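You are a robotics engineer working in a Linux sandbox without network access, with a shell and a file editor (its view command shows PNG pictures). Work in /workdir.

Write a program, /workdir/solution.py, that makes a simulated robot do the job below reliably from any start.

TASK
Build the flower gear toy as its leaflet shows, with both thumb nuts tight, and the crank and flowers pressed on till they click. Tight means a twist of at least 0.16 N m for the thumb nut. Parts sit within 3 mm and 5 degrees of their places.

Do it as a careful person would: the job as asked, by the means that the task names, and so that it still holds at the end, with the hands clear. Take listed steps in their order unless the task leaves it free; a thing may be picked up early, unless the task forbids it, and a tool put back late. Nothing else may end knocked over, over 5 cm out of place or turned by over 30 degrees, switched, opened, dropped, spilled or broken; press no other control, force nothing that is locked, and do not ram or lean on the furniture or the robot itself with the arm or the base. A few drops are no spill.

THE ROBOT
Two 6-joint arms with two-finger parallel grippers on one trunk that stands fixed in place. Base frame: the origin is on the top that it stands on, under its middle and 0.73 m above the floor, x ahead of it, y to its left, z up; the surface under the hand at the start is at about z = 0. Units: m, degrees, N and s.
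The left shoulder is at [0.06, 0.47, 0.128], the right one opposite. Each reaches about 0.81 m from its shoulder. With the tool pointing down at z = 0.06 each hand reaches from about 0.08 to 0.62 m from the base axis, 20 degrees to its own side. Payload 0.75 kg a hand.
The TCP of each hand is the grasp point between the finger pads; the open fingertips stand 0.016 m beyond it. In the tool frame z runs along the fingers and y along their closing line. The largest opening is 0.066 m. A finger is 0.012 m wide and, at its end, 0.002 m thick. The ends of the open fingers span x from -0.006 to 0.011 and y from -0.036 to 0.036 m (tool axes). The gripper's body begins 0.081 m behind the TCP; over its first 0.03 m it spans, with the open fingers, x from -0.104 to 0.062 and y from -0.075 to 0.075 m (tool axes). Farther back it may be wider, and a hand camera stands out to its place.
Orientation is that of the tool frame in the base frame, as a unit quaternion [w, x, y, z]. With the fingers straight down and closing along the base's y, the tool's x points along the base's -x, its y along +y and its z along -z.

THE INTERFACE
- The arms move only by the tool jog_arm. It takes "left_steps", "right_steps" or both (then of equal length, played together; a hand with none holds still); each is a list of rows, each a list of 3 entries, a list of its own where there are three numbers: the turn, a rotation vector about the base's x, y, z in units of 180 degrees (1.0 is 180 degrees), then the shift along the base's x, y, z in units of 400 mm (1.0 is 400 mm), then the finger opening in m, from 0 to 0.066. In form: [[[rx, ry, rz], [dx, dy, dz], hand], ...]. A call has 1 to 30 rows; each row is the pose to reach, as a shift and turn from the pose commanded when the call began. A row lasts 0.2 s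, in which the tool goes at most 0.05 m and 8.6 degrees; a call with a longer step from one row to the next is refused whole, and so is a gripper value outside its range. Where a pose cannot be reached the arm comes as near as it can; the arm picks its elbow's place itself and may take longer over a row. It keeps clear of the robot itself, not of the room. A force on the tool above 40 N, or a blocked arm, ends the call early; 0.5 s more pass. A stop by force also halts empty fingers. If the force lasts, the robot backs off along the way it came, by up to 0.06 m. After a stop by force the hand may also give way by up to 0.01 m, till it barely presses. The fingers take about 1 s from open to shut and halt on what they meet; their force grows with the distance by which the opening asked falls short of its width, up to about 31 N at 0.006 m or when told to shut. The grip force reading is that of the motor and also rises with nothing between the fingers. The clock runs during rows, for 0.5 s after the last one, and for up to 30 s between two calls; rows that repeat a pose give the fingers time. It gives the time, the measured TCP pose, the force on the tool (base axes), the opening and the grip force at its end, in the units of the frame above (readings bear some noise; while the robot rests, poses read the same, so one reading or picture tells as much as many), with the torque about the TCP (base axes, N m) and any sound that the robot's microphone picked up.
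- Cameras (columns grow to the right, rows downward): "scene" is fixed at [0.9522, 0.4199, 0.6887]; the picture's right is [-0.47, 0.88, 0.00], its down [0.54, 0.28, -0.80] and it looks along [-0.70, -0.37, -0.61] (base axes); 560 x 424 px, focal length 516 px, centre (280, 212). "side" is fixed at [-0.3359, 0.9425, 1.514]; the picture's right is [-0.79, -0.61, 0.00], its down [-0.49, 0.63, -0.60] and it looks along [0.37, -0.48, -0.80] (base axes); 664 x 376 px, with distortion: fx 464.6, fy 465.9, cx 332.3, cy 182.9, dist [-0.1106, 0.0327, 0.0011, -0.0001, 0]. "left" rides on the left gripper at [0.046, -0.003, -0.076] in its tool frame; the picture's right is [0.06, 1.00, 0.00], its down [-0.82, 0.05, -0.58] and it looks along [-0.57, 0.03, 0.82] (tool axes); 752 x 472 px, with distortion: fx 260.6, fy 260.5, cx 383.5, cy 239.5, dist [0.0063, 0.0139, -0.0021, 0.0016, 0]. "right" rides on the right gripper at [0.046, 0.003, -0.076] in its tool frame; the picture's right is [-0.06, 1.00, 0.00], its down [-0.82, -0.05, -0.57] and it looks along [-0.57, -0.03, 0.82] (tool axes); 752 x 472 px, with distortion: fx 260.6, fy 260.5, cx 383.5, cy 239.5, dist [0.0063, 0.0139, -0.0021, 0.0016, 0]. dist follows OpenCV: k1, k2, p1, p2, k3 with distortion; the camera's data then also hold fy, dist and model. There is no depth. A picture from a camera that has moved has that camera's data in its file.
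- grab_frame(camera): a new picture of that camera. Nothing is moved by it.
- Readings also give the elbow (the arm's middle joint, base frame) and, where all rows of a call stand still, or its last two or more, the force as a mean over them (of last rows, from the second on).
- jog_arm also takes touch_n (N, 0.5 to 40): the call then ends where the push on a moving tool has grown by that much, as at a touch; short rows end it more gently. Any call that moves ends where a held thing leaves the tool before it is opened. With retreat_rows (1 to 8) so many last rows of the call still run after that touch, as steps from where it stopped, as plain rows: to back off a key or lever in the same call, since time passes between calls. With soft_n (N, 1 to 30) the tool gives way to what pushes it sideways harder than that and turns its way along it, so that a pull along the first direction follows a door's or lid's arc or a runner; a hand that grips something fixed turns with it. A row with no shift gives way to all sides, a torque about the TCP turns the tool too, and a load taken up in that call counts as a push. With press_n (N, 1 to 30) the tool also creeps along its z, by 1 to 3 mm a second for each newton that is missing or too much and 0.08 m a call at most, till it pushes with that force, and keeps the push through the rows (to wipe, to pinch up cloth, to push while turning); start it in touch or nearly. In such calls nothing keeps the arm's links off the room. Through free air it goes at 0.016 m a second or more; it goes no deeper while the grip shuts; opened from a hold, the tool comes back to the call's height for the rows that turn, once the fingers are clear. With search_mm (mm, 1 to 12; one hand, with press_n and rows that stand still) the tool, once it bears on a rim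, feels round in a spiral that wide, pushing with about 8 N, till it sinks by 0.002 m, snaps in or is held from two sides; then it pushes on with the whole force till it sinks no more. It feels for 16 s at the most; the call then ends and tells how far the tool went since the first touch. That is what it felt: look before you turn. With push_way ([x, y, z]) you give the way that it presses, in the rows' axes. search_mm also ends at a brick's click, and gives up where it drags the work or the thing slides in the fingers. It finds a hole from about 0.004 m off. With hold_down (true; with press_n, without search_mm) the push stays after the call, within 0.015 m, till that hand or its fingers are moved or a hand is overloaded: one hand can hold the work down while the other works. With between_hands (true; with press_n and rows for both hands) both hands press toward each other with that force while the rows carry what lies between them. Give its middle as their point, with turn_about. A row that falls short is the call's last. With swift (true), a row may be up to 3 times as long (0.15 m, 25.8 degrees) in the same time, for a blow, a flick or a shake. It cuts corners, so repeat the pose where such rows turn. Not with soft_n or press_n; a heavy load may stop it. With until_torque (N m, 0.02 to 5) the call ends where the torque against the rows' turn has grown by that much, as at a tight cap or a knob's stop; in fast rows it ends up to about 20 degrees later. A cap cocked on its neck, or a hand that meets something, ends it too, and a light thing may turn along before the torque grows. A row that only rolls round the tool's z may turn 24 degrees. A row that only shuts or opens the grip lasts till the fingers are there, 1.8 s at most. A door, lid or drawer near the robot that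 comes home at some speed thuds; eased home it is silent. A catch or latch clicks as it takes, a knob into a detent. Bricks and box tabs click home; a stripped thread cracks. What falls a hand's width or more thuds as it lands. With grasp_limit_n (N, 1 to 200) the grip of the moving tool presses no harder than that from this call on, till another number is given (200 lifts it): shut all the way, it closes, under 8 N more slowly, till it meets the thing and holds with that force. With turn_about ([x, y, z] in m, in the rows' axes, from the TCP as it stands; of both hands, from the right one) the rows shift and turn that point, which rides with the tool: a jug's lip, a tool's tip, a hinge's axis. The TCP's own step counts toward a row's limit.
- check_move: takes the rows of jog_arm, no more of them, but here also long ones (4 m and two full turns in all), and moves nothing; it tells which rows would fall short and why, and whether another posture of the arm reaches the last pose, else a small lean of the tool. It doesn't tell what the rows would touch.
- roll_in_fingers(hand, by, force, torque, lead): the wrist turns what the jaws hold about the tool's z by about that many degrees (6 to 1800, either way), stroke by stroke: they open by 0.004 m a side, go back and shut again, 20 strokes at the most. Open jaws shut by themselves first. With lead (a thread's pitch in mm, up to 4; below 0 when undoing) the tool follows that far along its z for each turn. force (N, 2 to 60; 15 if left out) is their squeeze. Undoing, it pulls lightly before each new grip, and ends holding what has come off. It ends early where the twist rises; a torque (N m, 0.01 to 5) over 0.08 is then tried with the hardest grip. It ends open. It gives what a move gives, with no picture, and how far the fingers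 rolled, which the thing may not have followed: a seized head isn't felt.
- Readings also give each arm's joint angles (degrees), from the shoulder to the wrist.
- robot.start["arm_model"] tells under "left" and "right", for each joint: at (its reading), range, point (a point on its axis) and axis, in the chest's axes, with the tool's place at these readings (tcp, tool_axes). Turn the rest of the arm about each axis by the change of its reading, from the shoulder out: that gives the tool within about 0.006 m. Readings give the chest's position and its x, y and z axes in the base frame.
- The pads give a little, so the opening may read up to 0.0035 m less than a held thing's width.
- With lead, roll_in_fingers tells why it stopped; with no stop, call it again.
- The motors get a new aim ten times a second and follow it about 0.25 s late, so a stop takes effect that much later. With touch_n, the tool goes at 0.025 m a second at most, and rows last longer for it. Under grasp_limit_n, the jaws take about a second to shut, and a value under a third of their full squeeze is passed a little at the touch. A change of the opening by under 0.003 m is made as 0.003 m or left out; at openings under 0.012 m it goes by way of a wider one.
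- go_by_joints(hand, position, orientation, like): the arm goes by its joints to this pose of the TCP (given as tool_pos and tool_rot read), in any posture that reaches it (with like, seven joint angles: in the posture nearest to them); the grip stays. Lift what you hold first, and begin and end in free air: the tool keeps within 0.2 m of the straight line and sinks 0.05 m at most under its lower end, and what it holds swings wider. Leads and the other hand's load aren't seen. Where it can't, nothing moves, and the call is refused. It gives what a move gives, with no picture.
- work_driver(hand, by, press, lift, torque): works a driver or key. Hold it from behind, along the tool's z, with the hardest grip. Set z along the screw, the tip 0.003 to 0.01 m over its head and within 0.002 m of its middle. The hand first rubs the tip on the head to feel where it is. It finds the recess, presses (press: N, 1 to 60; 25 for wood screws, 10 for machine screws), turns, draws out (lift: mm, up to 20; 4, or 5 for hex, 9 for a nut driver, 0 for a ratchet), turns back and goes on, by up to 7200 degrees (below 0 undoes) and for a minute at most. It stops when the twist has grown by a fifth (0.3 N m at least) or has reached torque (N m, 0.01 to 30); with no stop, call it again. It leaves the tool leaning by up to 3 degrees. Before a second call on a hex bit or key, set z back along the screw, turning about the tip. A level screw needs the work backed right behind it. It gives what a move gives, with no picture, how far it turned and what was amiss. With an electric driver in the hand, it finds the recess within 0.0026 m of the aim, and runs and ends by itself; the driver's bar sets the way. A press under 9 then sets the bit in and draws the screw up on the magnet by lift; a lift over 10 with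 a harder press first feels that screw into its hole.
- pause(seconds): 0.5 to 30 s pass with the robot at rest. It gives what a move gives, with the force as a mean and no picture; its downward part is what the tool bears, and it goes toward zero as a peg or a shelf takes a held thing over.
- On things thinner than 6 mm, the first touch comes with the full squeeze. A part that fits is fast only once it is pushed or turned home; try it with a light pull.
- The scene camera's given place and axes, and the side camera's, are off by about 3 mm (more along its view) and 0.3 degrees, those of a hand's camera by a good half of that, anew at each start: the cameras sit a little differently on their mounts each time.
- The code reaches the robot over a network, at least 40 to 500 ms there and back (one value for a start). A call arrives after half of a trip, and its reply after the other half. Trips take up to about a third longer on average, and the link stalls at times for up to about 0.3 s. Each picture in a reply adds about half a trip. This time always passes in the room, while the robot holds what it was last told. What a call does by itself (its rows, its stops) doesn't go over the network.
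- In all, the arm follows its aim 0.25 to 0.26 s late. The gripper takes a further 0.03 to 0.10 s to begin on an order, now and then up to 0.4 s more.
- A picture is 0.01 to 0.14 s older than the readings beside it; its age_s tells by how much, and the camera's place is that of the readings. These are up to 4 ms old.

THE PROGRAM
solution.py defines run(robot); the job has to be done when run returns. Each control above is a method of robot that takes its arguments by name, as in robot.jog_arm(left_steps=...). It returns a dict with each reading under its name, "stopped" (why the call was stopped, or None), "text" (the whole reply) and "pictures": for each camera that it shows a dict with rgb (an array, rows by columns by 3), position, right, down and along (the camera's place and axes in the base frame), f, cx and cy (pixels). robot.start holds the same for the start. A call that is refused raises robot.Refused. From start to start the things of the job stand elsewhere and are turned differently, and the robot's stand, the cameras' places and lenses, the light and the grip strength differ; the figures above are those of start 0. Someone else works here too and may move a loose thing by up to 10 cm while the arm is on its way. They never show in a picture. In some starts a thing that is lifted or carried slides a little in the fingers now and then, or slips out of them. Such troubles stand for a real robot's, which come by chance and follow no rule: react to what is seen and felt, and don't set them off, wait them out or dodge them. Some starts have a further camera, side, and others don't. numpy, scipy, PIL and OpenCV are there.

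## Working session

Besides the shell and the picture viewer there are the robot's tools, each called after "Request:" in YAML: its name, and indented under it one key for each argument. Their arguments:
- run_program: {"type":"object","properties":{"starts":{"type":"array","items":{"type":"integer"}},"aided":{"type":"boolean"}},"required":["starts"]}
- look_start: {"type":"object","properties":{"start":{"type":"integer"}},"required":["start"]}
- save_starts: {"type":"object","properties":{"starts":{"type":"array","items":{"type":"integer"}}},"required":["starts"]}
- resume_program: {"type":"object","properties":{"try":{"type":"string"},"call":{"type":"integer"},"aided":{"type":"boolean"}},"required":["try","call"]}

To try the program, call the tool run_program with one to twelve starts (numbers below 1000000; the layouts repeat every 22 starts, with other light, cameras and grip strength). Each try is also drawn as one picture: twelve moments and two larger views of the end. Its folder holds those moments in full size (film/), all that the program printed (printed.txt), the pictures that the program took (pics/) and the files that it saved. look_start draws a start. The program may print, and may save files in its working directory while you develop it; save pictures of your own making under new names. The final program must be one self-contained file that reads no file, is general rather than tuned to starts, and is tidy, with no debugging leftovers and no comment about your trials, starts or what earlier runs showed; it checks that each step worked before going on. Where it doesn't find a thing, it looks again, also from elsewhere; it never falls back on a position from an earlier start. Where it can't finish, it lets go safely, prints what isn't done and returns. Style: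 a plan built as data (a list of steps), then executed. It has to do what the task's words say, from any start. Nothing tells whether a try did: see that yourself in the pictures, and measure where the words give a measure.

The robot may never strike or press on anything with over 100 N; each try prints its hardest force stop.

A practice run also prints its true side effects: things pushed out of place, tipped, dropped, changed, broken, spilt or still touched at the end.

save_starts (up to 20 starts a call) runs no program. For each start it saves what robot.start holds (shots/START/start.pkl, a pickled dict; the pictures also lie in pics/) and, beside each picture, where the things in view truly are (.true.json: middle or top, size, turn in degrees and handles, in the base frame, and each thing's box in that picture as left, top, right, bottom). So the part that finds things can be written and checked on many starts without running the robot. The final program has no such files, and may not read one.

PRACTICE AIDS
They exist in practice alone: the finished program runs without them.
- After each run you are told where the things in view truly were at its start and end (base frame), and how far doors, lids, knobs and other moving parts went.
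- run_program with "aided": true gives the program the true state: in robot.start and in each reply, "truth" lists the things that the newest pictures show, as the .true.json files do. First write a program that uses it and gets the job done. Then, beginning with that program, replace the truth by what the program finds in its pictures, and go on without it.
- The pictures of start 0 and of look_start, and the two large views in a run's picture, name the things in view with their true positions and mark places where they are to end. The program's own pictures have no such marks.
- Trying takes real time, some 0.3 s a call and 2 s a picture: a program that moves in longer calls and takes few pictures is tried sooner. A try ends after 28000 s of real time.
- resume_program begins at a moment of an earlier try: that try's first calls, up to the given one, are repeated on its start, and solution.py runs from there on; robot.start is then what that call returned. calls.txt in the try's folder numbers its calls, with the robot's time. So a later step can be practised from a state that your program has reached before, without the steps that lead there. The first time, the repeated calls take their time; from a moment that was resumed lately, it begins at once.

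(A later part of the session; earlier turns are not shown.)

Request:
run_program:
  starts: [62,59,61,63,92,60]
  aided: true

```text
start 62: the program ran to its end; ended at 597 s after 358 calls; force stops 0; side effects: none; picture: runs/036_start62/film.png
truly, at the start (base frame, m): gear toy base middle [0.275, -0.012, 0.027], turned -92.0 degrees; green hub gear middle [0.288, 0.223, 0.034], turned 176.0 degrees; red hub gear middle [0.418, 0.364, 0.034], turned 86.0 degrees; yellow hub gear middle [0.281, 0.335, 0.034], turned 7.0 degrees; blue hub gear middle [0.38, 0.215, 0.034], turned -39.0 degrees; pink hub gear middle [0.385, 0.29, 0.034], turned -22.0 degrees; bridge strip middle [0.401, -0.042, 0.018], turned -84.0 degrees; gift sign middle [0.23, -0.417, 0.026], turned -90.0 degrees; green crank middle [0.408, -0.293, 0.025], turned -22.0 degrees; red flower middle [0.18, -0.392, 0.016], turned -93.0 degrees; yellow flower middle [0.323, -0.273, 0.028], turned 93.0 degrees; blue flower middle [0.274, -0.373, 0.028], turned 30.0 degrees; pink flower middle [0.352, -0.219, 0.017], turned -176.0 degrees; thumb nut middle [0.237, -0.223, 0.013], turned 0.0 degrees; thumb nut middle [0.179, -0.362, 0.013], turned 81.0 degrees; flower board middle [0.305, -0.357, 0.012], turned -90.0 degrees
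truly, at the end (base frame, m): gear toy base middle [0.275, -0.011, 0.027], turned -92.0 degrees; green hub gear middle [0.289, 0.083, 0.041], turned -156.0 degrees; red hub gear middle [0.288, 0.031, 0.041], turned 89.0 degrees; yellow hub gear middle [0.286, -0.018, 0.041], turned 13.0 degrees; blue hub gear middle [0.285, -0.063, 0.041], turned -32.0 degrees; pink hub gear middle [0.284, -0.106, 0.041], turned -37.0 degrees; bridge strip middle [0.286, -0.012, 0.041], turned -92.0 degrees; gift sign middle [0.23, -0.417, 0.026], turned -90.0 degrees; green crank middle [0.408, -0.293, 0.025], turned -22.0 degrees; red flower middle [0.18, -0.392, 0.016], turned -93.0 degrees; yellow flower middle [0.323, -0.273, 0.028], turned 93.0 degrees; blue flower middle [0.274, -0.373, 0.028], turned 30.0 degrees; pink flower middle [0.352, -0.219, 0.017], turned -176.0 degrees; thumb nut middle [0.237, -0.223, 0.013], turned 0.0 degrees; thumb nut middle [0.179, -0.362, 0.013], turned 81.0 degrees; flower board middle [0.305, -0.357, 0.012], turned -90.0 degrees
fit nut right: the right nut cannot be grasped
fit nut right: the right nut cannot be grasped
fit nut right: the right nut cannot be grasped
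fit nut right: the right nut cannot be grasped
fit nut right: the right nut cannot be grasped
fit nut right: the right nut cannot be grasped
fit nut right: the right nut cannot be grasped
GAVE UP at 12 fit_nut ['right']

start 59: the program ran to its end; ended at 1682 s after 867 calls; force stops 0; side effects: none; picture: runs/036_start59/film.png
truly, at the start (base frame, m): gear toy base middle [0.275, 0.029, 0.027], turned -90.0 degrees; green hub gear middle [0.279, 0.454, 0.034], turned -108.0 degrees; red hub gear middle [0.376, 0.439, 0.034], turned 103.0 degrees; yellow hub gear middle [0.303, 0.291, 0.034], turned -108.0 degrees; blue hub gear middle [0.387, 0.265, 0.034], turned -37.0 degrees; pink hub gear middle [0.389, 0.34, 0.034], turned -20.0 degrees; bridge strip middle [0.394, 0.041, 0.018], turned -93.0 degrees; gift sign middle [0.235, -0.35, 0.026], turned -90.0 degrees; green crank middle [0.29, -0.16, 0.017], turned -13.0 degrees; red flower middle [0.318, -0.388, 0.028], turned 66.0 degrees; yellow flower middle [0.269, -0.3, 0.028], turned 12.0 degrees; blue flower middle [0.344, -0.313, 0.028], turned 0.0 degrees; pink flower middle [0.129, -0.3, 0.011], turned 87.0 degrees; thumb nut middle [0.178, -0.165, 0.007], turned 137.0 degrees; thumb nut middle [0.406, -0.3, 0.024], turned 3.0 degrees; bridge rest middle [0.394, 0.041, 0.007], turned -93.0 degrees
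truly, at the end (base frame, m): gear toy base middle [0.248, 0.033, 0.027], turned -87.0 degrees; green hub gear middle [0.254, 0.127, 0.041], turned -125.0 degrees; red hub gear middle [0.257, 0.076, 0.041], turned 94.0 degrees; yellow hub gear middle [0.26, 0.027, 0.041], turned -72.0 degrees; blue hub gear middle [0.263, -0.018, 0.041], turned -27.0 degrees; pink hub gear middle [0.266, -0.06, 0.041], turned -32.0 degrees; bridge strip middle [0.26, 0.034, 0.041], turned -86.0 degrees; gift sign middle [0.204, 0.03, 0.031], turned -87.0 degrees; green crank middle [0.259, 0.131, 0.068], turned 35.0 degrees; red flower middle [0.257, 0.076, 0.06], turned 109.0 degrees; yellow flower middle [0.26, 0.027, 0.06], turned 18.0 degrees; blue flower middle [0.263, -0.018, 0.06], turned -41.0 degrees; pink flower middle [0.266, -0.06, 0.06], turned -42.0 degrees; thumb nut middle [0.252, 0.174, 0.051], turned 154.0 degrees; thumb nut middle [0.269, -0.106, 0.051], turned 148.0 degrees; gear board middle [0.313, 0.337, 0.009], turned -87.0 degrees
fit axle pink: the pink axle is not right in its place
fit gear red: the red gear does not go into its place
fit nut left: the left nut is not where it was
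fit cap pink flower: the pink flower does not go into its place

start 61: the program ran to its end; ended at 1304 s after 674 calls; force stops 0; side effects: none; picture: runs/036_start61/film.png
truly, at the start (base frame, m): gear toy base middle [0.289, -0.018, 0.027], turned -91.0 degrees; green hub gear middle [0.295, 0.245, 0.034], turned -90.0 degrees; red hub gear middle [0.389, 0.398, 0.034], turned -75.0 degrees; yellow hub gear middle [0.281, 0.399, 0.034], turned -113.0 degrees; blue hub gear middle [0.397, 0.2, 0.034], turned 108.0 degrees; pink hub gear middle [0.385, 0.29, 0.034], turned -22.0 degrees; bridge strip middle [0.392, -0.012, 0.018], turned -89.0 degrees; gift sign middle [0.235, -0.4, 0.026], turned -90.0 degrees; green crank middle [0.334, -0.21, 0.017], turned -18.0 degrees; red flower middle [0.346, -0.389, 0.028], turned -71.0 degrees; yellow flower middle [0.418, -0.255, 0.028], turned -176.0 degrees; blue flower middle [0.327, -0.322, 0.028], turned -74.0 degrees; pink flower middle [0.476, -0.349, 0.011], turned 19.0 degrees; thumb nut middle [0.21, -0.269, 0.024], turned 70.0 degrees; thumb nut middle [0.328, -0.451, 0.024], turned -167.0 degrees; gear toy leaflet middle [0.545, 0.066, 0.133], turned -90.0 degrees
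truly, at the end (base frame, m): gear toy base middle [0.281, -0.018, 0.027], turned -91.0 degrees; green hub gear middle [0.295, 0.077, 0.041], turned -54.0 degrees; red hub gear middle [0.294, 0.024, 0.041], turned -91.0 degrees; yellow hub gear middle [0.293, -0.024, 0.041], turned -107.0 degrees; blue hub gear middle [0.291, -0.07, 0.041], turned 107.0 degrees; pink hub gear middle [0.29, -0.112, 0.041], turned -31.0 degrees; bridge strip middle [0.292, -0.018, 0.041], turned -91.0 degrees; gift sign middle [0.237, -0.017, 0.031], turned -92.0 degrees; green crank middle [0.289, 0.079, 0.068], turned 164.0 degrees; red flower middle [0.294, 0.024, 0.06], turned -106.0 degrees; yellow flower middle [0.293, -0.024, 0.06], turned -166.0 degrees; blue flower middle [0.291, -0.07, 0.06], turned -108.0 degrees; pink flower middle [0.29, -0.112, 0.06], turned 29.0 degrees; thumb nut middle [0.297, 0.122, 0.051], turned -116.0 degrees; thumb nut middle [0.289, -0.158, 0.051], turned -11.0 degrees; flower board middle [0.308, -0.341, 0.012], turned -90.0 degrees
fit cap crank: the crank is not right in its place
fit cap crank: the crank is not where it was

start 63: the program ran to its end; ended at 1089 s after 604 calls; force stops 0; side effects: none; picture: runs/036_start63/film.png
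truly, at the start (base frame, m): gear toy base middle [0.289, -0.024, 0.027], turned -92.0 degrees; steel axle middle [0.225, 0.37, 0.022], turned -90.0 degrees; green hub gear middle [0.293, 0.181, 0.034], turned -91.0 degrees; steel axle middle [0.225, 0.33, 0.022], turned -90.0 degrees; red hub gear middle [0.431, 0.394, 0.03], turned -12.0 degrees; steel axle middle [0.225, 0.29, 0.022], turned -90.0 degrees; yellow hub gear middle [0.295, 0.335, 0.034], turned -56.0 degrees; steel axle middle [0.225, 0.25, 0.022], turned -90.0 degrees; blue hub gear middle [0.38, 0.215, 0.034], turned -39.0 degrees; steel axle middle [0.225, 0.21, 0.022], turned -90.0 degrees; pink hub gear middle [0.385, 0.29, 0.034], turned -22.0 degrees; bridge strip middle [0.399, -0.036, 0.018], turned -90.0 degrees; gift sign middle [0.24, -0.402, 0.026], turned -90.0 degrees; green crank middle [0.395, -0.359, 0.025], turned -126.0 degrees; red flower middle [0.266, -0.341, 0.028], turned 99.0 degrees; yellow flower middle [0.394, -0.251, 0.028], turned -86.0 degrees
truly, at the end (base frame, m): gear toy base middle [0.279, -0.026, 0.027], turned -93.0 degrees; steel axle middle [0.296, 0.068, 0.027], turned -81.0 degrees; green hub gear middle [0.296, 0.068, 0.041], turned -54.0 degrees; steel axle middle [0.293, 0.016, 0.027], turned -60.0 degrees; red hub gear middle [0.293, 0.016, 0.041], turned -39.0 degrees; steel axle middle [0.29, -0.032, 0.027], turned -60.0 degrees; yellow hub gear middle [0.29, -0.032, 0.041], turned -49.0 degrees; steel axle middle [0.287, -0.078, 0.027], turned -81.0 degrees; blue hub gear middle [0.287, -0.078, 0.041], turned -33.0 degrees; steel axle middle [0.285, -0.12, 0.027], turned -61.0 degrees; pink hub gear middle [0.285, -0.12, 0.041], turned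 -39.0 degrees; bridge strip middle [0.291, -0.027, 0.041], turned -93.0 degrees; gift sign middle [0.235, -0.023, 0.031], turned -93.0 degrees; green crank middle [0.295, 0.074, 0.068], turned 99.0 degrees; red flower middle [0.293, 0.016, 0.06], turned 71.0 degrees; yellow flower middle [0.29, -0.032, 0.06], turned -109.0 degrees

start 92: the program ran to its end; ended at 1204 s after 678 calls; force stops 0; side effects: none; picture: runs/036_start92/film.png
truly, at the start (base frame, m): gear toy base middle [0.28, -0.025, 0.027], turned -90.0 degrees; green hub gear middle [0.284, 0.193, 0.034], turned -45.0 degrees; red hub gear middle [0.379, 0.354, 0.034], turned -70.0 degrees; steel axle middle [0.228, 0.272, 0.022], turned -87.0 degrees; yellow hub gear middle [0.277, 0.353, 0.034], turned -143.0 degrees; steel axle middle [0.229, 0.232, 0.022], turned -87.0 degrees; blue hub gear middle [0.403, 0.179, 0.034], turned 98.0 degrees; steel axle middle [0.231, 0.192, 0.022], turned -87.0 degrees; pink hub gear middle [0.387, 0.279, 0.034], turned -19.0 degrees; bridge strip middle [0.403, -0.043, 0.018], turned -90.0 degrees; gift sign middle [0.235, -0.4, 0.026], turned -90.0 degrees; green crank middle [0.289, -0.449, 0.025], turned -10.0 degrees; red flower middle [0.368, -0.238, 0.028], turned 2.0 degrees; yellow flower middle [0.373, -0.515, 0.011], turned -119.0 degrees; blue flower middle [0.187, -0.42, 0.015], turned -67.0 degrees; pink flower middle [0.433, -0.292, 0.015], turned 21.0 degrees
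truly, at the end (base frame, m): gear toy base middle [0.269, -0.02, 0.027], turned -89.0 degrees; green hub gear middle [0.278, 0.074, 0.041], turned 2.0 degrees; red hub gear middle [0.28, 0.022, 0.041], turned -71.0 degrees; steel axle middle [0.28, -0.026, 0.027], turned -54.0 degrees; yellow hub gear middle [0.28, -0.026, 0.041], turned -104.0 degrees; steel axle middle [0.282, -0.072, 0.027], turned -81.0 degrees; blue hub gear middle [0.281, -0.072, 0.041], turned 110.0 degrees; steel axle middle [0.282, -0.114, 0.027], turned -78.0 degrees; pink hub gear middle [0.282, -0.114, 0.041], turned -35.0 degrees; bridge strip middle [0.28, -0.02, 0.041], turned -89.0 degrees; gift sign middle [0.224, -0.021, 0.031], turned -89.0 degrees; green crank middle [0.277, 0.08, 0.068], turned 106.0 degrees; red flower middle [0.28, 0.022, 0.06], turned -43.0 degrees; yellow flower middle [0.28, -0.026, 0.06], turned -88.0 degrees; blue flower middle [0.281, -0.072, 0.06], turned -179.0 degrees; pink flower middle [0.282, -0.114, 0.06], turned 107.0 degrees
fit nut left: the left nut is not where it was

start 60: the program ran to its end; ended at 1188 s after 665 calls; force stops 0; side effects: none; picture: runs/036_start60/film.png
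truly, at the start (base frame, m): gear toy base middle [0.276, -0.011, 0.027], turned -87.0 degrees; steel axle middle [0.207, 0.37, 0.022], turned -86.0 degrees; green hub gear middle [0.286, 0.25, 0.034], turned -86.0 degrees; steel axle middle [0.21, 0.33, 0.022], turned -86.0 degrees; red hub gear middle [0.374, 0.36, 0.034], turned 179.0 degrees; steel axle middle [0.213, 0.29, 0.022], turned -86.0 degrees; yellow hub gear middle [0.279, 0.34, 0.034], turned -52.0 degrees; steel axle middle [0.216, 0.25, 0.022], turned -86.0 degrees; blue hub gear middle [0.373, 0.227, 0.034], turned -35.0 degrees; steel axle middle [0.219, 0.21, 0.022], turned -86.0 degrees; pink hub gear middle [0.244, 0.408, 0.034], turned -4.0 degrees; bridge strip middle [0.396, -0.006, 0.018], turned -89.0 degrees; gift sign middle [0.235, -0.4, 0.026], turned -90.0 degrees; green crank middle [0.267, -0.431, 0.025], turned -102.0 degrees; red flower middle [0.378, -0.33, 0.028], turned -96.0 degrees; yellow flower middle [0.366, -0.243, 0.028], turned -81.0 degrees
truly, at the end (base frame, m): gear toy base middle [0.265, -0.011, 0.027], turned -85.0 degrees; green hub gear middle [0.268, 0.084, 0.041], turned -47.0 degrees; red hub gear middle [0.273, 0.033, 0.041], turned -173.0 degrees; yellow hub gear middle [0.277, -0.016, 0.041], turned -47.0 degrees; blue hub gear middle [0.281, -0.061, 0.041], turned -19.0 degrees; pink hub gear middle [0.285, -0.104, 0.041], turned 28.0 degrees; bridge strip middle [0.277, -0.009, 0.041], turned -85.0 degrees; gift sign middle [0.22, -0.015, 0.031], turned -85.0 degrees; green crank middle [0.266, 0.09, 0.068], turned 109.0 degrees; red flower middle [0.273, 0.033, 0.06], turned -99.0 degrees; yellow flower middle [0.277, -0.016, 0.06], turned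 -86.0 degrees; blue flower middle [0.281, -0.061, 0.06], turned -34.0 degrees; pink flower middle [0.285, -0.104, 0.06], turned 96.0 degrees; thumb nut middle [0.264, 0.13, 0.051], turned 151.0 degrees; thumb nut middle [0.289, -0.149, 0.051], turned 51.0 degrees; flower board middle [0.31, -0.341, 0.012], turned -90.0 degrees
```

```bash
cd /workdir && for s in 62 59 61 63 92 60; do echo == $s; grep -E "TROUBLE|GAVE|END" runs/036_start$s/log.txt | cut -c1-200; done; cat src/i_plan.py
```

```text
== 62
TROUBLE fit_nut ('right',) call 246 the right nut cannot be grasped 
TROUBLE fit_nut ('right',) call 265 the right nut cannot be grasped 
TROUBLE fit_nut ('right',) call 283 the right nut cannot be grasped 
TROUBLE fit_nut ('right',) call 301 the right nut cannot be grasped 
TROUBLE fit_nut ('right',) call 319 the right nut cannot be grasped 
TROUBLE fit_nut ('right',) call 337 the right nut cannot be grasped 
TROUBLE fit_nut ('right',) call 355 the right nut cannot be grasped 
GAVE UP
END call 358 real 834 cpu 66 MB 209
== 59
TROUBLE fit_axle ('pink',) call 183 the pink axle is not right in its place 
TROUBLE fit_gear ('red',) call 293 the red gear does not go into its place 
TROUBLE fit_nut ('left',) call 504 the left nut is not where it was 
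TROUBLE fit_cap ('pink flower', 'pink') call 745 the pink flower does not go into its place 
END call 867 real 2734 cpu 77 MB 209
== 61
TROUBLE fit_cap ('crank', 'green') call 578 the crank is not right in its place 
TROUBLE fit_cap ('crank', 'green') call 599 the crank is not where it was 
END call 674 real 2207 cpu 54 MB 209
== 63
END call 604 real 1947 cpu 47 MB 201
== 92
TROUBLE fit_nut ('left',) call 331 the left nut is not where it was 
END call 678 real 2053 cpu 72 MB 201
== 60
END call 665 real 2192 cpu 51 MB 201
from h_bench import *


# ---------------------------------------------------------------- choosing grips, and places to change them

Grip = namedtuple("Grip", "tool hold cost")
Leg = namedtuple("Leg", "hand grip start end opening last")
PITCHES = np.r_[np.arange(-170, 181, 10), 45, -45, 135, -135] * DEG
STEEPEST, BACK_OFF, HOVER = 57 * DEG, 30.0, 45.0
SPARE_PLACES = ((165, 0), (150, 190), (150, -190), (310, 290), (310, -320))


def spins(count):
    return np.array([flat_pose(0, 0, k * 2 * np.pi / count) for k in range(count)])


def backed(tool, distance=BACK_OFF):
    return shifted(tool, -distance * tool[:3, 2])


def grips_of(kind, known={}):
    """The poses of the tool, in the part's frame, at which only the pads touch the part."""
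    if id(kind) not in known:
        known[id(kind)] = []
        for rank, hold in enumerate(kind.holds):
            points = hand_points(hold.width + 2)
            for line in hold.lines if hold.width < OPEN - 5 else ():
                for pitch in PITCHES:
                    axes = hanging(line - np.pi / 2, pitch)
                    tool = pose(hold.centre - axes @ (hold.across, 0, PAD[2] - hold.reach), axes)
                    if all(kind.shape.depths(placed(backed(tool, back), points)).max() < -0.3 for back in (0, 8, 16)):
                        known[id(kind)].append(Grip(tool, hold, 0.5 * rank))
    return known[id(kind)]


def ease(hand, offsets, tools, leaning):
    """A cost for each of many poses of the tool: for its lean, joints near their ends and a stretched elbow; infinite out of reach."""
    tilts = np.arccos(np.clip(-tools[..., 2, 2], -1, 1))
    costs, fair = np.full(tilts.shape, np.inf), (tilts < STEEPEST) & (np.abs(tools[..., 2, 1]) < 0.6)
    there = tools[fair]
    before, above = there.copy(), there.copy()
    before[:, :3, 3] -= BACK_OFF * there[:, :3, 2]
    above[:, 2, 3] += HOVER
    joints = backward(hand, np.array([there, before, above])) - offsets
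    spare = margins(joints).min(0) / DEG
    cost = (np.square(np.maximum(16 - spare, 0) / 12).sum(1) + 0.15 * joints[0, :, 5] ** 2 + 3 * there[:, 2, 1] ** 2
            + leaning * (tilts[fair] / (30 * DEG)) ** 2 + np.square(np.maximum(50 - joints[..., 2].min(0) / DEG, 0) / 14))
    costs[fair] = np.where((spare > 1).all(1) & (joints[..., 2].min(0) > 25 * DEG), cost, np.inf)
    return costs


class Planner:
    """Finds the cheapest chain of carries that brings a part to one of its goal poses."""

    def __init__(self, bench, part, goals=None, fitters=SIDE, leaning=1.0, leg_cost=4.0):
        self.bench, self.part, self.kind, self.leg_cost = bench, part, part.kind, leg_cost
        self.grips, self.solids = grips_of(part.kind), bench.solids(part)
        self.goals, self.fitters, self.leaning = goals, fitters, leaning

    def resting(self, place, axes):
        return pose(np.r_[(place - axes @ self.kind.shape.middle)[:2], place[2] - (self.kind.shape.points @ axes[2]).min()], axes)

    def spare_places(self):
        """Free level places near the handy ones."""
        radius = self.kind.shape.radius + 12
        disc = lifted(np.r_[circle(radius, corners=16), circle(radius * 0.6, corners=12), circle(radius * 0.25, corners=4)], 0)
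        shifts = sorted(((x, y, 0) for x in range(-75, 76, 15) for y in range(-105, 106, 15)), key=length)
        for handy in SPARE_PLACES:
            for place in np.array(shifts, float) + np.r_[handy, 0]:
                place[2] = max(self.bench.floors(place, -radius))
                if place[2] <= BOARD_TOP and clearance(disc + place + 5 * Z, self.solids) > 4.5 and not any(
                        length((part.middle - place)[:2]) < radius + part.kind.shape.radius + 10
                        for part in self.bench.seen_parts(self.part) if part.kind is not STRIP):
                    yield place
                    break

    def stops(self):
        """Ways to lay the part down: the poses to let go at, the poses that it may then be taken from."""
        headings = spins(12)[:, :3, :3]
        for place in self.spare_places():
            if self.kind.steady is not None:
                standing = [self.resting(place, axes) for axes in spins(24)[:, :3, :3]]
                leaning = [self.resting(place, axes @ turn(X * tilt)) for axes in headings
                           for tilt in (self.kind.steady, -self.kind.steady) if tilt]
                yield standing + leaning, standing
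            for rest in self.kind.rests:
                for axes in headings:
                    lying = self.resting(place, axes @ turn(X * rest)) @ spins(2 - self.kind.folds % 2)
                    yield lying, lying

    def table(self, frames, leaning=1.0, hands=SIDE):
        """The costs by pose of the part, hand and grip."""
        tools = np.array(frames)[:, None] @ np.array([grip.tool for grip in self.grips])
        return np.stack([ease(hand, self.bench.survey.offsets(hand), tools, leaning) + (0 if hand in hands else np.inf)
                         for hand in SIDE], 1)

    def poor_sight(self):
        """The costs by goal and grip for fingers that hide the base's ends or, leaning back, the part."""
        axes = self.goals[:, None, :3, :3] @ np.array([grip.tool[:3, :3] for grip in self.grips])
        return 1.5 * (axes[..., 1] @ self.bench.survey.frame("base")[:3, 1]) ** 4 + 4 * np.maximum(axes[..., 2, 0], 0)

    def room(self, hand, tool, width, gaps):
        """The widest opening at which the hand has room at this pose, and a cost for how little that is."""
        _, joints, _ = forward(hand, backward(hand, tool))
        forearm = joints[2] + np.linspace(0, 1, 8)[:, None] * (joints[4] - joints[2])
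        if clearance(forearm, self.solids, 50) < 45:
            return width, np.inf
        results = []
        for gap in gaps:
            points = hand_points(min(width + 2 * gap, OPEN))
            points = np.concatenate([placed(at, points) for at in (tool, backed(tool, 10), backed(tool), shifted(tool, 20 * Z))])
            free = clearance(points, self.solids, 5.0)
            cost = 0.15 * max(4 - free, 0) ** 2 + 2 * max(1.2 - free, 0) ** 2 + 0.3 * (gaps[0] - gap)
            results.append((cost if free > -0.3 else np.inf, min(width + 2 * gap, OPEN)))
            if free >= 3:
                break
        return min(results)[::-1]

    def chain(self, stops, limit=np.inf):
        """The first carry of the cheapest chain by way of these stops."""
        takes = [self.part.frame @ spins(self.kind.folds)] + [taken for _, taken in stops]
        leaves = [left for left, _ in stops] + [self.goals]
        frames = [np.concatenate(group) for group in (takes, leaves)]
        taken_from, left_at = (np.repeat(np.arange(len(group)) + first, [len(poses) for poses in group])
                               for group, first in ((takes, 0), (leaves, 1)))
        costs = [self.table(frames[0]) + [grip.cost for grip in self.grips] + self.leg_cost,
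                 np.concatenate([self.table(left) for left in leaves[:-1]] + [self.table(self.goals, self.leaning, self.fitters)])]
        costs[1][-len(self.goals):] += self.poor_sight()[:, None]
        tools = frames[0][taken_from == 0][:, None] @ np.array([grip.tool for grip in self.grips])
        for tool in self.part.failed:
            alike = (np.abs(tools - tool)[..., :3, :3].max((2, 3)) < 0.3) & (np.abs(tools - tool)[..., :3, 3].max(2) < 8)
            costs[0][taken_from == 0] += 3.0 * alike[:, None]
        openings = {}
        for _ in range(1500):
            picks, places = (np.minimum.reduceat(cost, np.flatnonzero(np.diff(np.r_[-1, stop]))) for cost, stop
                             in zip(costs, (taken_from, left_at)))
            to_go = np.r_[np.full(len(picks), np.inf), 0]
            for _ in range(5):
                to_go[:-1] = (picks + (places + to_go[1:, None, None]).min(0)).min((1, 2))
            if to_go[0] >= limit:
                return None
            onward, stop, steps = places + to_go[1:, None, None], 0, []
            while stop < len(picks):
                hand, grip = np.unravel_index(np.argmin(picks[stop] + onward.min(0)), picks.shape[1:])
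                following = 1 + np.argmin(onward[:, hand, grip])
                for end, (stops_of, here) in enumerate(((taken_from, stop), (left_at, following))):
                    steps.append((end, np.argmin(np.where(stops_of == here, costs[end][:, hand, grip], np.inf)), hand, grip))
                stop = following
            unchecked = [step for step in steps if step not in openings]
            for end, row, hand, grip in unchecked:
                openings[end, row, hand, grip], cost = self.room(list(SIDE)[hand], frames[end][row] @ self.grips[grip].tool,
                                                                 self.grips[grip].hold.width, (4.0, 2.5) if end else (6.5, 4.5, 3.0))
                costs[end][row, hand, grip] += cost
            if not unchecked:
                (_, start, hand, grip), (_, end, _, _) = steps[:2]
                log("  plan %.1f" % to_go[0], len(steps) // 2, "legs, checks", len(openings))  #dbg
                return Leg(list(SIDE)[hand], self.grips[grip], frames[0][start], frames[1][end],
                           (openings[steps[0]], openings[steps[1]]), len(steps) == 2)
        return None

    def way_down(self, hand, grip):
        """Where a hand can lay down what it holds by this grip, and its opening there; None if nowhere."""
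        frames = np.array([frame for left, _ in self.stops() for frame in left]).reshape(-1, 4, 4)
        costs = ease(hand, self.bench.survey.offsets(hand), frames @ grip.tool, 1.0)
        for index in np.argsort(costs)[:np.isfinite(costs).sum()]:
            opening, cost = self.room(hand, frames[index] @ grip.tool, grip.hold.width, (4.0, 2.5))
            if cost < 3:
                return frames[index], opening
        return None

    def first_leg(self):
        """Where no chain leads to a goal, the part is carried to a free place as it lies, to come to rest anew."""
        leg = self.chain([], 2 * self.leg_cost) or self.chain(list(self.stops()))
        if leg:
            return leg
        self.goals = np.array([self.resting(place, axes @ self.part.frame[:3, :3])
                               for place in self.spare_places() for axes in spins(12)[:, :3, :3]])
        self.fitters, self.leaning = SIDE, 1.0
        leg = self.chain([])
        return leg and leg._replace(last=False)
```

```bash
cd /workdir && cat src/g_parts.py src/h_bench.py
```

```text
from f_arm import *
from scipy import ndimage
from scipy.spatial import ConvexHull


# ---------------------------------------------------------------- finding the parts

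# Bands of hue (from, to) with their least saturation, and whether the colour may burn out to white.
TINTS = {"red": ([(-5, 13, 0.42)], False), "pink": ([(-40, -5, 0.09)], True), "green": ([(90, 150, 0.18)], False),
         "blue": ([(205, 232, 0.3)], False), "yellow": ([(43, 68, 0.22), (37, 62, 0.58)], True)}


def table_white(view, survey):
    """The colour of the bare table, scaled to a green of one; None if too little of it is in view."""
    grid = np.stack(np.meshgrid(np.arange(120, 440, 8.0), np.arange(-520, 520, 8.0), [0.0]), -1).reshape(-1, 3)
    hidden = view.blind.copy()
    for name in survey.known:
        view.paint(hidden, placed(survey.frame(name), SCENERY[name].corners[0] * [1.06, 1.25, 1]))
    grid = grid[view.shows(grid, hidden)]
    if len(grid) < 100:
        return None
    colours = sampled(view.rgb, view.pixels(grid)[None])[0] + 1.0
    return np.median(colours / colours[:, 1:2], 0)


def tinted(view, tint, white, with_glare=False):
    """The mask of the pixels that have this tint."""
    if not view.masks:
        hue, saturation, value = cv2.split(cv2.cvtColor(np.float32(view.rgb / white / 255), cv2.COLOR_RGB2HSV))
        for name, (bands, _) in TINTS.items():
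            mask = np.any([((hue - low) % 360 < high - low) & (saturation > least) for low, high, least in bands], 0)
            mask = (mask & (value > 0.16) & (view.blind == 0)).astype(np.uint8)
            view.masks[name] = cv2.morphologyEx(mask, cv2.MORPH_OPEN, np.ones((2, 2)))
    if with_glare and TINTS[tint][1]:
        return view.masks[tint] | ((view.rgb.min(2) > 205) & (view.blind == 0))
    return view.masks[tint]


def clearance(points, solids, enough=15.0):
    """The least distance of the points from the table and the solids, counted up to enough; below 0 inside."""
    least = min(points[:, 2].min(), enough)
    for shape, frame in solids:
        local, margin = placed(inverse(frame), points), max(least, 0)
        local = local[((local > shape.low - margin) & (local < shape.high + margin)).all(1)]
        if len(local):
            least = min(least, -shape.depths(local).max())
    return float(least)


def part_edges(view, shape, frame, reach, screens=()):
    """Matches the edges of a shape that no screen (shape, frame) hides. Gives the match and the shape's points."""
    points, ways, outer = shape.edges(placed(inverse(frame), view.eye))
    world = placed(frame, points)
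    for other, place in screens:
        if len(world):
            into = inverse(place)
            clear = other.first_hit(placed(into, view.eye), placed(into, world)) > 0.99
            points, ways, outer, world = points[clear], ways[clear], outer[clear], world[clear]
    edges = Edges(view, view.rgb, world, ways @ frame[:3, :3].T, reach, least=5.0)
    edges.outer = outer
    return edges, points


def belief(frame, about, spreads):
    """The information on a frame that may shift and turn by these spreads at another frame, in that one's axes."""
    carry = np.kron(np.eye(2), about[:3, :3].T)
    carry[:3, 3:] = -about[:3, :3].T @ cross_matrix(about[:3, 3] - frame[:3, 3])
    return carry.T @ np.diag(1 / np.square(spreads)) @ carry


def refine(shape, frame, views, reach, screens=(), prior=np.diag([0.01] * 3 + [4.0] * 3)):
    """Fits a shape's edges in the pictures, from a pose near the right one."""
    start = frame
    for reach in shrinking(reach):
        matches = [part_edges(view, shape, frame, reach, screens) for view in views]
        for _ in range(3):
            information, pull = prior.copy(), prior @ twist_between(frame, start)
            for edges, points in matches:
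                gaps, slope, at = edges.misfit(placed(frame, points))
                rows = twist_slope(slope, at, frame[:3, 3])
                weights = np.minimum(edges.strength / 25, 1) * np.where(edges.outer, 1, 0.5)
                weighted = rows.T * robust_weights(gaps, reach / 2.5) * weights[edges.found]
                information += weighted @ rows
                pull += weighted @ gaps
            frame = nudged(frame, np.linalg.solve(information, pull))
    return frame


def support(shape, frame, views, screens=()):
    """How much of a shape's edges the pictures show in their places, and how much they should."""
    matched = total = 0.0
    for view in views:
        edges, _ = part_edges(view, shape, frame, 2, screens)
        weights = np.where(edges.outer, 1, 0.5)
        matched += (weights * edges.found * np.exp(-0.5 * (edges.offsets / 0.6) ** 2) * np.minimum(edges.strength / 15, 1)).sum()
        total += (weights * edges.open).sum()
    return np.array([matched, total])


def agreement(shape, frame, views, screens=()):
    matched, total = support(shape, frame, views, screens)
    return matched / (total + 10)


def best_fit(shape, frames, views, screens):
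    """The one of these poses that the pictures agree with best, and how well."""
    return max(((frame, agreement(shape, frame, views, screens)) for frame in frames), key=lambda result: result[1])


def tip_shift(view, frame, way):
    """How far along a way the tip of a held axle shows beside its supposed place; 0 if it does not show."""
    points, ways, outer = AXLE.shape.edges(placed(inverse(frame), view.eye))
    tip, shifts, scores = outer & (ways[:, 2] == 0) & (points[:, 2] < 2), np.arange(-7, 7.1, 0.2), []
    darkness = view.rgb @ np.float32([-1, -0.6, 0])
    for shift in shifts:
        edges = Edges(view, darkness, placed(frame, points[tip]) + shift * way, ways[tip] @ frame[:3, :3].T, 2, least=2.0)
        scores.append((edges.found * np.exp(-0.5 * (edges.offsets / 0.8) ** 2) * np.minimum(edges.strength / 6, 1)).sum())
    best = np.argmax(scores * np.exp(-0.5 * (shifts / 6) ** 2))
    log("  tip", "%.1f %.2f" % (shifts[best], scores[best] / max(tip.sum(), 1)), tip.sum())  #dbg
    return shifts[best] if scores[best] > 0.4 * max(tip.sum(), 5) else 0.0


def coloured_spots(views, masks, xs, ys):
    """Places where the pictures agree on a coloured patch, the best first."""
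    grid = np.stack(np.meshgrid(np.arange(*xs, 4.0), np.arange(*ys, 4.0), [10.0, 20.0, 30.0], indexing="ij"), -1)
    hits, seen = np.zeros((2,) + grid.shape[:3])
    for view, mask in zip(views, masks):
        at = view.pixels(grid.reshape(len(grid), -1, 3))
        weight = (200 / np.linalg.norm(grid - view.eye, axis=-1)) ** 2
        hits += weight * sampled(mask, at, cv2.INTER_NEAREST).reshape(weight.shape)
        seen += weight * (sampled(view.blind, at, cv2.INTER_NEAREST, 1) == 0).reshape(weight.shape)
    votes = ndimage.uniform_filter(hits / (seen + 0.15), (5, 5, 1))
    peaks = (votes == ndimage.maximum_filter(votes, (9, 9, 5))) & (votes > 0.18)
    return list(grid[peaks][np.argsort(-votes[peaks])])


def patch_at(view, mask, spot, radius):
    """The outline (pixels) of the coloured patch at a spot, and which of its corners are its own."""
    sight = turn_onto(Z, unit(spot - view.eye))
    near, core = np.zeros((2,) + mask.shape, np.uint8)
    view.paint(near, spot + lifted(circle(radius + 12), 0) @ sight.T)
    view.paint(core, spot + lifted(circle(0.6 * radius), 0) @ sight.T)
    count, labels = cv2.connectedComponents(mask & near)
    sizes = np.bincount(labels[core > 0], minlength=count + 1)[1:]
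    if sizes.max() < 15:
        return np.zeros((0, 2)), np.zeros(0, bool)
    patch = np.isin(labels, 1 + np.flatnonzero(sizes > 0.15 * sizes.max()))
    hull = cv2.convexHull(np.argwhere(patch)[:, ::-1].astype(np.int32))[:, 0]
    return hull, cv2.dilate(view.blind | (1 - near), np.ones((5, 5)))[hull[:, 1], hull[:, 0]] == 0


def tangent_planes(views, masks, spot, radius):
    """Planes through the eyes that touch the coloured patch: outward normals, and distances from the spot."""
    planes = [np.zeros((0, 4))]
    for view, mask in zip(views, masks):
        hull, own = patch_at(view, mask, spot, radius)
        if len(hull):
            sight, ways = turn_onto(Z, unit(spot - view.eye)), circle(1.0, corners=12)
            rays = view.rays(hull) @ sight
            reach = rays[:, :2] / rays[:, 2:] @ ways.T
            normals = (unit(np.c_[ways, -reach.max(0)]) @ sight.T)[own[reach.argmax(0)]]
            planes.append(np.c_[normals, normals @ (view.eye - spot)])
    return np.concatenate(planes)


def attitudes(count, spins):
    """Turns that point z evenly all round, upright first, each with these spins about z."""
    heights = np.linspace(1, -1, count)
    azimuths = np.arange(count) * np.pi * (3 - np.sqrt(5))
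    return Rotation.from_euler("ZYZ", [(azimuth, np.arccos(height), spin - azimuth)
                                       for azimuth, height in zip(azimuths, heights) for spin in spins]).as_matrix()


def coloured_hull(shape):
    points = np.concatenate([corners for corners, white in zip(shape.corners, shape.white) if not white])
    return points[ConvexHull(points).vertices]


def likely_poses(kind, planes, spot, floors, count):
    """Poses of a part that fit the patch's tangent planes and reach down to one of the floors (heights)."""
    shape, normals = kind.shape, planes[:, :3]
    points = coloured_hull(shape) - shape.middle
    turns = attitudes(240, np.arange(0, 2 * np.pi / kind.folds - 1e-6, 20 * DEG))
    left = planes[:, 3] - np.concatenate([(normals @ some @ points.T).max(2) for some in np.array_split(turns, 12)])
    weights = np.ones_like(left)
    for _ in range(5):
        weighted = normals.T * weights[:, None]
        shifts = np.linalg.solve(weighted @ normals + 0.01 * np.eye(3), weighted @ left[..., None])[..., 0]
        misses = left - shifts @ normals.T
        weights = 1 / (1 + (misses / np.where(misses < 0, 1.0, 2.0)) ** 2)
    lowest = spot[2] + shifts[:, 2] + (turns[:, 2] @ (kind.bulk.points - shape.middle).T).min(1)
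    costs = (np.log1p(misses ** 2) * np.where(misses < 0, 0.6, 1)).sum(1)
    costs += 4 * np.log1p(np.abs(lowest[:, None] - floors).min(1) ** 2 / 9)
    poses, best = [], 0
    while len(poses) < count:
        poses.append(pose(spot + shifts[best] - turns[best] @ shape.middle, turns[best]))
        alike = turns[:, :, 2] @ turns[best, :, 2] > np.cos(24 * DEG)
        costs[alike & ((turns[:, :, 0] @ turns[best, :, 0] > 0.7) | (kind.folds > 1))] = np.inf
        best = np.argmin(costs)
    return poses


def best_spin(kind, frame, views, screens):
    spins = np.arange(6 if kind.folds > 1 else 1) * 2 * np.pi / kind.folds / 6
    return best_fit(kind.shape, [frame @ flat_pose(0, 0, spin) for spin in spins], views, screens)[0]


def merit(kind, frame, views, planes, spot, solids):
    """How well a pose explains the pictures: by the edges, by the patch's outline, and by resting on something."""
    misses = planes[:, 3] - ((placed(frame, coloured_hull(kind.shape)) - spot) @ planes[:, :3].T).max(0)
    outline = np.mean(1 / (1 + (misses / np.where(misses < 0, 3.0, 2.0)) ** 2))
    gap = clearance(placed(frame, np.r_[kind.shape.points, kind.shape.edge_points]), solids)
    return agreement(kind.shape, frame, views, solids) * outline ** 0.5 / (1 + (max(abs(gap) - 1.5, 0) / 5) ** 2)


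def recognise(kind, views, masks, spot, floors, solids, thorough):
    """The best pose of a part at a spot, with its merit."""
    planes = tangent_planes(views, masks, spot, kind.shape.radius)
    if len(planes) < 10:
        return 0.0, None
    results = []
    for guess in likely_poses(kind, planes, spot, floors, 20 if thorough else 5):
        for reach in (4, 7) if thorough else (4,):
            frame = refine(kind.shape, best_spin(kind, guess, views[:2], solids), views[:3], reach, solids)
            frame = refine(kind.shape, best_spin(kind, frame, views[:2], solids), views, 3, solids)
            results.append((merit(kind, frame, views, planes, spot, solids), frame))
    worth, frame = max(results, key=lambda result: result[0])
    if kind is NUT:
        twins = frame, refine(NUT.shape, frame @ NUT_FLIP, views, 2, solids)
        frame = max(twins, key=lambda twin: support(NUT.shape, twin, views, solids) @ (1, -0.35))
    return worth, frame


def find_leaflet(views, solids):
    """The leaflet's pose (the middle of its foot, z up its face), by the brightness within its rim."""
    wide, lean = LEAFLET_SIZE[0] / 2, pose(axes=turn(-X * LEAFLET_LEAN))
    foot = np.arange(10 - wide, wide, 20)[:, None] * X
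    rising = np.arange(10, 130, 12)[:, None] * lean[:3, 2]
    inner, outer = (np.r_[foot + beside, rising + half * X, rising - half * X]
                    for beside, half in ((4 * lean[:3, 2], wide - 4), (-4 * Y, wide + 4)))
    best = flat_pose(480, 0, -90 * DEG)
    for spans in ((0, 81, 12 * DEG), (210, 3, 0), (12, 6, 2 * DEG)):
        axes = [np.arange(-span, span + step / 2, step) for span, step in zip(spans, (3, 3, 0.5 * DEG))]
        frames = best @ np.array([flat_pose(*guess) for guess in np.stack(np.meshgrid(*axes), -1).reshape(-1, 3)])
        points = np.r_[inner, outer] @ frames[:, :3, :3].transpose(0, 2, 1) + frames[:, None, :3, 3]
        contrast = np.zeros(len(frames))
        for view in views:
            hidden, at = view.blind.copy(), view.pixels(points)
            for shape, frame in solids:
                view.paint(hidden, placed(frame, shape.corners[0]))
            shown = sampled(cv2.dilate(hidden, np.ones((5, 5))), at, cv2.INTER_NEAREST, 1) == 0
            inside, outside = np.split(np.where(shown, np.log(sampled(view.rgb, at).min(2) + 10.0), np.nan), 2, 1)
            contrast += np.nansum(np.clip(inside - outside, -0.3, 0.3), 1)
        best = frames[np.argmax(contrast)]
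    return best @ lean
from g_parts import *


# ---------------------------------------------------------------- what stands on the table

class Trouble(Exception):
    """Something that was tried did not work."""


class Part:
    """A part of the toy. Its pose is kept in the frame of the fixture that it sits in, if any."""

    def __init__(self, survey, name, kind, tint=None):
        self.survey, self.name, self.kind, self.tint = survey, name, kind, tint
        self.anchor = self.local = None
        self.fast, self.failed = False, []

    def put(self, local, anchor=None):
        self.local, self.anchor = local, anchor

    def leave(self, frame):
        self.put(*self.survey.pinned(frame, ("gear board", "flower board")))

    @property
    def frame(self):
        return self.survey.frame(self.anchor) @ self.local if self.anchor else self.local

    @property
    def middle(self):
        return placed(self.frame, self.kind.shape.middle)

    @property
    def slim(self):
        """Whether it shows too little of itself between the fingers to be measured there."""
        return self.kind is AXLE or self.kind is SIGN


class Bench:
    """The fixtures and parts as last seen."""

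    def __init__(self):
        self.survey = Survey()
        kinds = ([(f"{colour} axle", AXLE, None) for colour in HOLES] + [(f"{colour} gear", GEARS[colour], colour) for colour in HOLES]
                 + [(f"{colour} flower", FLOWER, colour) for colour in HOLES if colour != "green"]
                 + [(f"{side} nut", NUT, "yellow") for side in POSTS]
                 + [("crank", CRANK, "green"), ("sign", SIGN, None), ("strip", STRIP, None)])
        self.parts = {name: Part(self.survey, name, kind, tint) for name, kind, tint in kinds}
        self.others = {"robot": (ROBOT_FEET, np.eye(4))}
        self.whites = {hand: [] for hand in SIDE}

    def seen_parts(self, *but):
        return [part for part in self.parts.values() if part.local is not None and part not in but]

    def fixtures(self):
        return [(SCENERY[name], self.survey.frame(name)) for name in sorted(self.survey.known - {"strip"})]

    def solids(self, *but):
        return self.fixtures() + list(self.others.values()) + [(part.kind.bulk, part.frame) for part in self.seen_parts(*but)]

    def near(self, place, reach, *but):
        return [(shape, frame) for shape, frame in self.solids(*but) if -shape.depths(placed(inverse(frame), [place]))[0] < reach]

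    def floors(self, place, reach):
        """The heights of the table and of the flat tops within reach of a place."""
        return [0.0] + [FIXTURES[name].top for name in self.survey.known
                        if (np.abs(placed(inverse(self.survey.frame(name)), place)[:2]) < np.array(FIXTURES[name].size) / 2 + reach).all()]

    def covered(self, view):
        """Where the fingers or the parts hide the fixtures in a picture."""
        hidden = np.zeros_like(view.blind)
        for part in self.seen_parts():
            for corners in part.kind.bulk.corners if part.anchor != "strip" else ():
                view.paint(hidden, placed(part.frame, corners))
        return view.blind | cv2.dilate(hidden, np.ones((7, 7)))

    def masks(self, views, tint, with_glare=False):
        """The patches of this tint that no known part accounts for."""
        masks = []
        for view in views:
            taken = np.zeros_like(view.blind)
            for part in self.seen_parts():
                for corners in part.kind.bulk.corners if part.tint == tint else ():
                    view.paint(taken, placed(part.frame, corners))
            white = np.median(self.whites[view.hand] or [np.ones(3)], 0)
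            masks.append(tinted(view, tint, white, with_glare) & (1 - cv2.dilate(taken, np.ones((3, 3)))))
        return masks

    def identify(self, parts, views, spot, thorough=False):
        """Which of these parts (of one tint) lies at a spot: the merit, the part and its pose."""
        around = spot + lifted(circle(12, corners=4), 0)
        views = sorted((view for view in views if view.shows(around).all()), key=lambda view: length(view.eye - spot))[:4]
        if len(views) < 2:
            return 0.0, None, None
        masks, floors, solids = self.masks(views, parts[0].tint, True), self.floors(spot, 20), self.near(spot, 50)
        kinds = {id(part.kind): part for part in reversed(parts)}
        results = [(*recognise(part.kind, views, masks, spot, floors, solids, thorough), part) for part in kinds.values()]
        worth, frame, part = max(results, key=lambda result: result[0])
        return worth, part, frame


# ---------------------------------------------------------------- a hand at work

CRUISE = 150.0


def parked(hand):
    return pose((230, 340 * SIDE[hand], 210), hanging(0))


class Hand(Arm):
    def __init__(self, robot, hand, bench):
        super().__init__(robot, hand, bench.survey)
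        self.bench = bench
        self.held = self.in_hand = self.leg = self.seat = None

    def take(self, reply):
        super().take(reply)
        self.carry()

    def carry(self):
        if getattr(self, "held", None):
            self.held.put(self.tool @ self.in_hand)

    def look(self, strain=1.0):
        """A picture, placed by the fixtures in it."""
        view = super().look()
        self.survey.advance(view, strain)
        self.survey.hide_fingers(view)
        self.carry()
        blind = self.bench.covered(view)
        view.fits = self.survey.locate(view, sorted(self.survey.known), blind)
        if view.fits.get("base") is False:
            self.survey.doubt("base", 4.0, 1 * DEG)
            view.fits.update(self.survey.locate(view, ["base"], blind))
            log("  base again", view.fits)  #dbg
        self.carry()
        log("  look", self.robot.n - 1, {n[:6]: ok for n, ok in view.fits.items()}, round(getattr(view, "surprise", -1), 1))  #dbg
        return view

    def line(self, end, step=30.0, start=None):
        """The joints' path along a straight line of the tool, or None where it can't be reached."""
        start = self.tool if start is None else start
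        twist = twist_between(start, end)
        count = int(max(length(twist[:3]) / step, length(twist[3:]) / (6 * DEG))) + 1
        path = [self.joints_for(nudged(start, twist * (k + 1) / count)) for k in range(count)]
        return path if all((margins(joints) > -3 * DEG).all() for joints in path) else None

    def slide(self, *stations, step=5.0, grip=None):
        """Goes through these poses in straight lines."""
        lines = [self.line(end, step, start) for start, end in zip((self.tool,) + stations, stations)]
        if not all(lines):
            raise Trouble("a place is out of reach")
        self.move(sum(lines, []), grip)

    def move(self, path, grip=None):
        stopped = self.follow(path, grip)
        if stopped:
            self.reset_aim()
            raise Trouble(f"the {self.hand} arm was stopped: {stopped}")

    def dip(self, end, beyond):
        """Goes down to a pose, and beyond it by the shoulder alone, so that what is met is not scraped sideways."""
        path = self.line(end, 2.0)
        if not path:
            raise Trouble("a place is out of reach")
        lever = length((end[:3, 3] - shoulder_of(self.hand))[:2])
        self.move(path + [path[-1] + np.eye(6)[1] * depth / lever for depth in np.arange(beyond, 0, -1.7)[::-1]])

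    def body(self, width):
        """Points of the hand and of what it holds, in the tool's axes."""
        points = hand_points(width)
        return np.r_[points, placed(self.in_hand, self.held.kind.bulk.points)] if self.held else points

    def overhead(self, tool):
        """The tool's pose as near to the cruising height as its reach allows."""
        inward = unit((shoulder_of(self.hand) - tool[:3, 3]) * [1, 1, 0])
        for rise in np.linspace(max(CRUISE - tool[2, 3], 0), 0, 5):
            for back in np.linspace(0, 0.6 * rise, 4):
                above = shifted(tool, rise * Z + back * inward)
                if (margins(self.joints_for(above)) > 4 * DEG).all():
                    return above
        return tool

    def routes(self, end):
        """Paths of the joints to a pose: straight if that is short, up and across, or by way of a drawn-in posture."""
        twist = twist_between(self.tool, end)
        if length(twist[:3]) < 130 and length(twist[3:]) < 50 * DEG and self.line(end):
            yield self.line(end)
        above = self.overhead(end)
        up, down = self.line(self.overhead(self.tool)) or [self.joints], self.line(end, start=above)
        if down:
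            first, last, home = up[-1], self.joints_for(above), self.joints_for(parked(self.hand))
            drawn_in = [np.r_[joints[0], home[1:5], joints[5]] for joints in (first, last)]
            for stops in ([last], [drawn_in[0], last], [drawn_in[1], last], drawn_in + [last],
                          [drawn_in[0], np.r_[last[0], home[1:5], first[5]], drawn_in[1], last]):
                yield up + [joints for a, b in zip([first] + stops, stops) for joints in joint_path(self.hand, a, b)] + down

    def travel(self, end, grip=None):
        """Goes to a pose by the first route that is free. The grip changes only in an empty hand."""
        grip = None if self.held else grip
        solids, body = self.bench.solids(self.held), self.body(max(self.width, grip or 0))

        def room(joints):
            return clearance(placed(self.survey.tool(self.hand, joints), body), solids)

        at_ends = min(room(self.joints), clearance(placed(end, body), solids)) - 1
        for needed in (min(at_ends, 10.0), min(at_ends, 3.0)):
            for path in self.routes(end):
                if all(room(a + share * (b - a)) > needed for a, b in zip([self.joints] + path, path) for share in (0.5, 1)):
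                    return self.move(path, grip)
        raise Trouble("there is no free way to a place")

    def squeeze(self, grip, **options):
        self.send([self.aim], grip, **options)

    def study(self, view, part, spreads, reach, about=None, slips=(np.eye(4),)):
        """The part's pose by one more picture, from the known one after any of these slips, and how well the picture agrees."""
        screens, about = self.bench.near(part.middle, 50, part), pose(part.middle) if about is None else about
        starts = [about @ slip @ inverse(about) @ part.frame for slip in slips]
        return best_fit(part.kind.shape, [refine(part.kind.shape, start, [view], reach, screens, belief(start, about, spreads))
                                          for start in starts], [view], screens)
```

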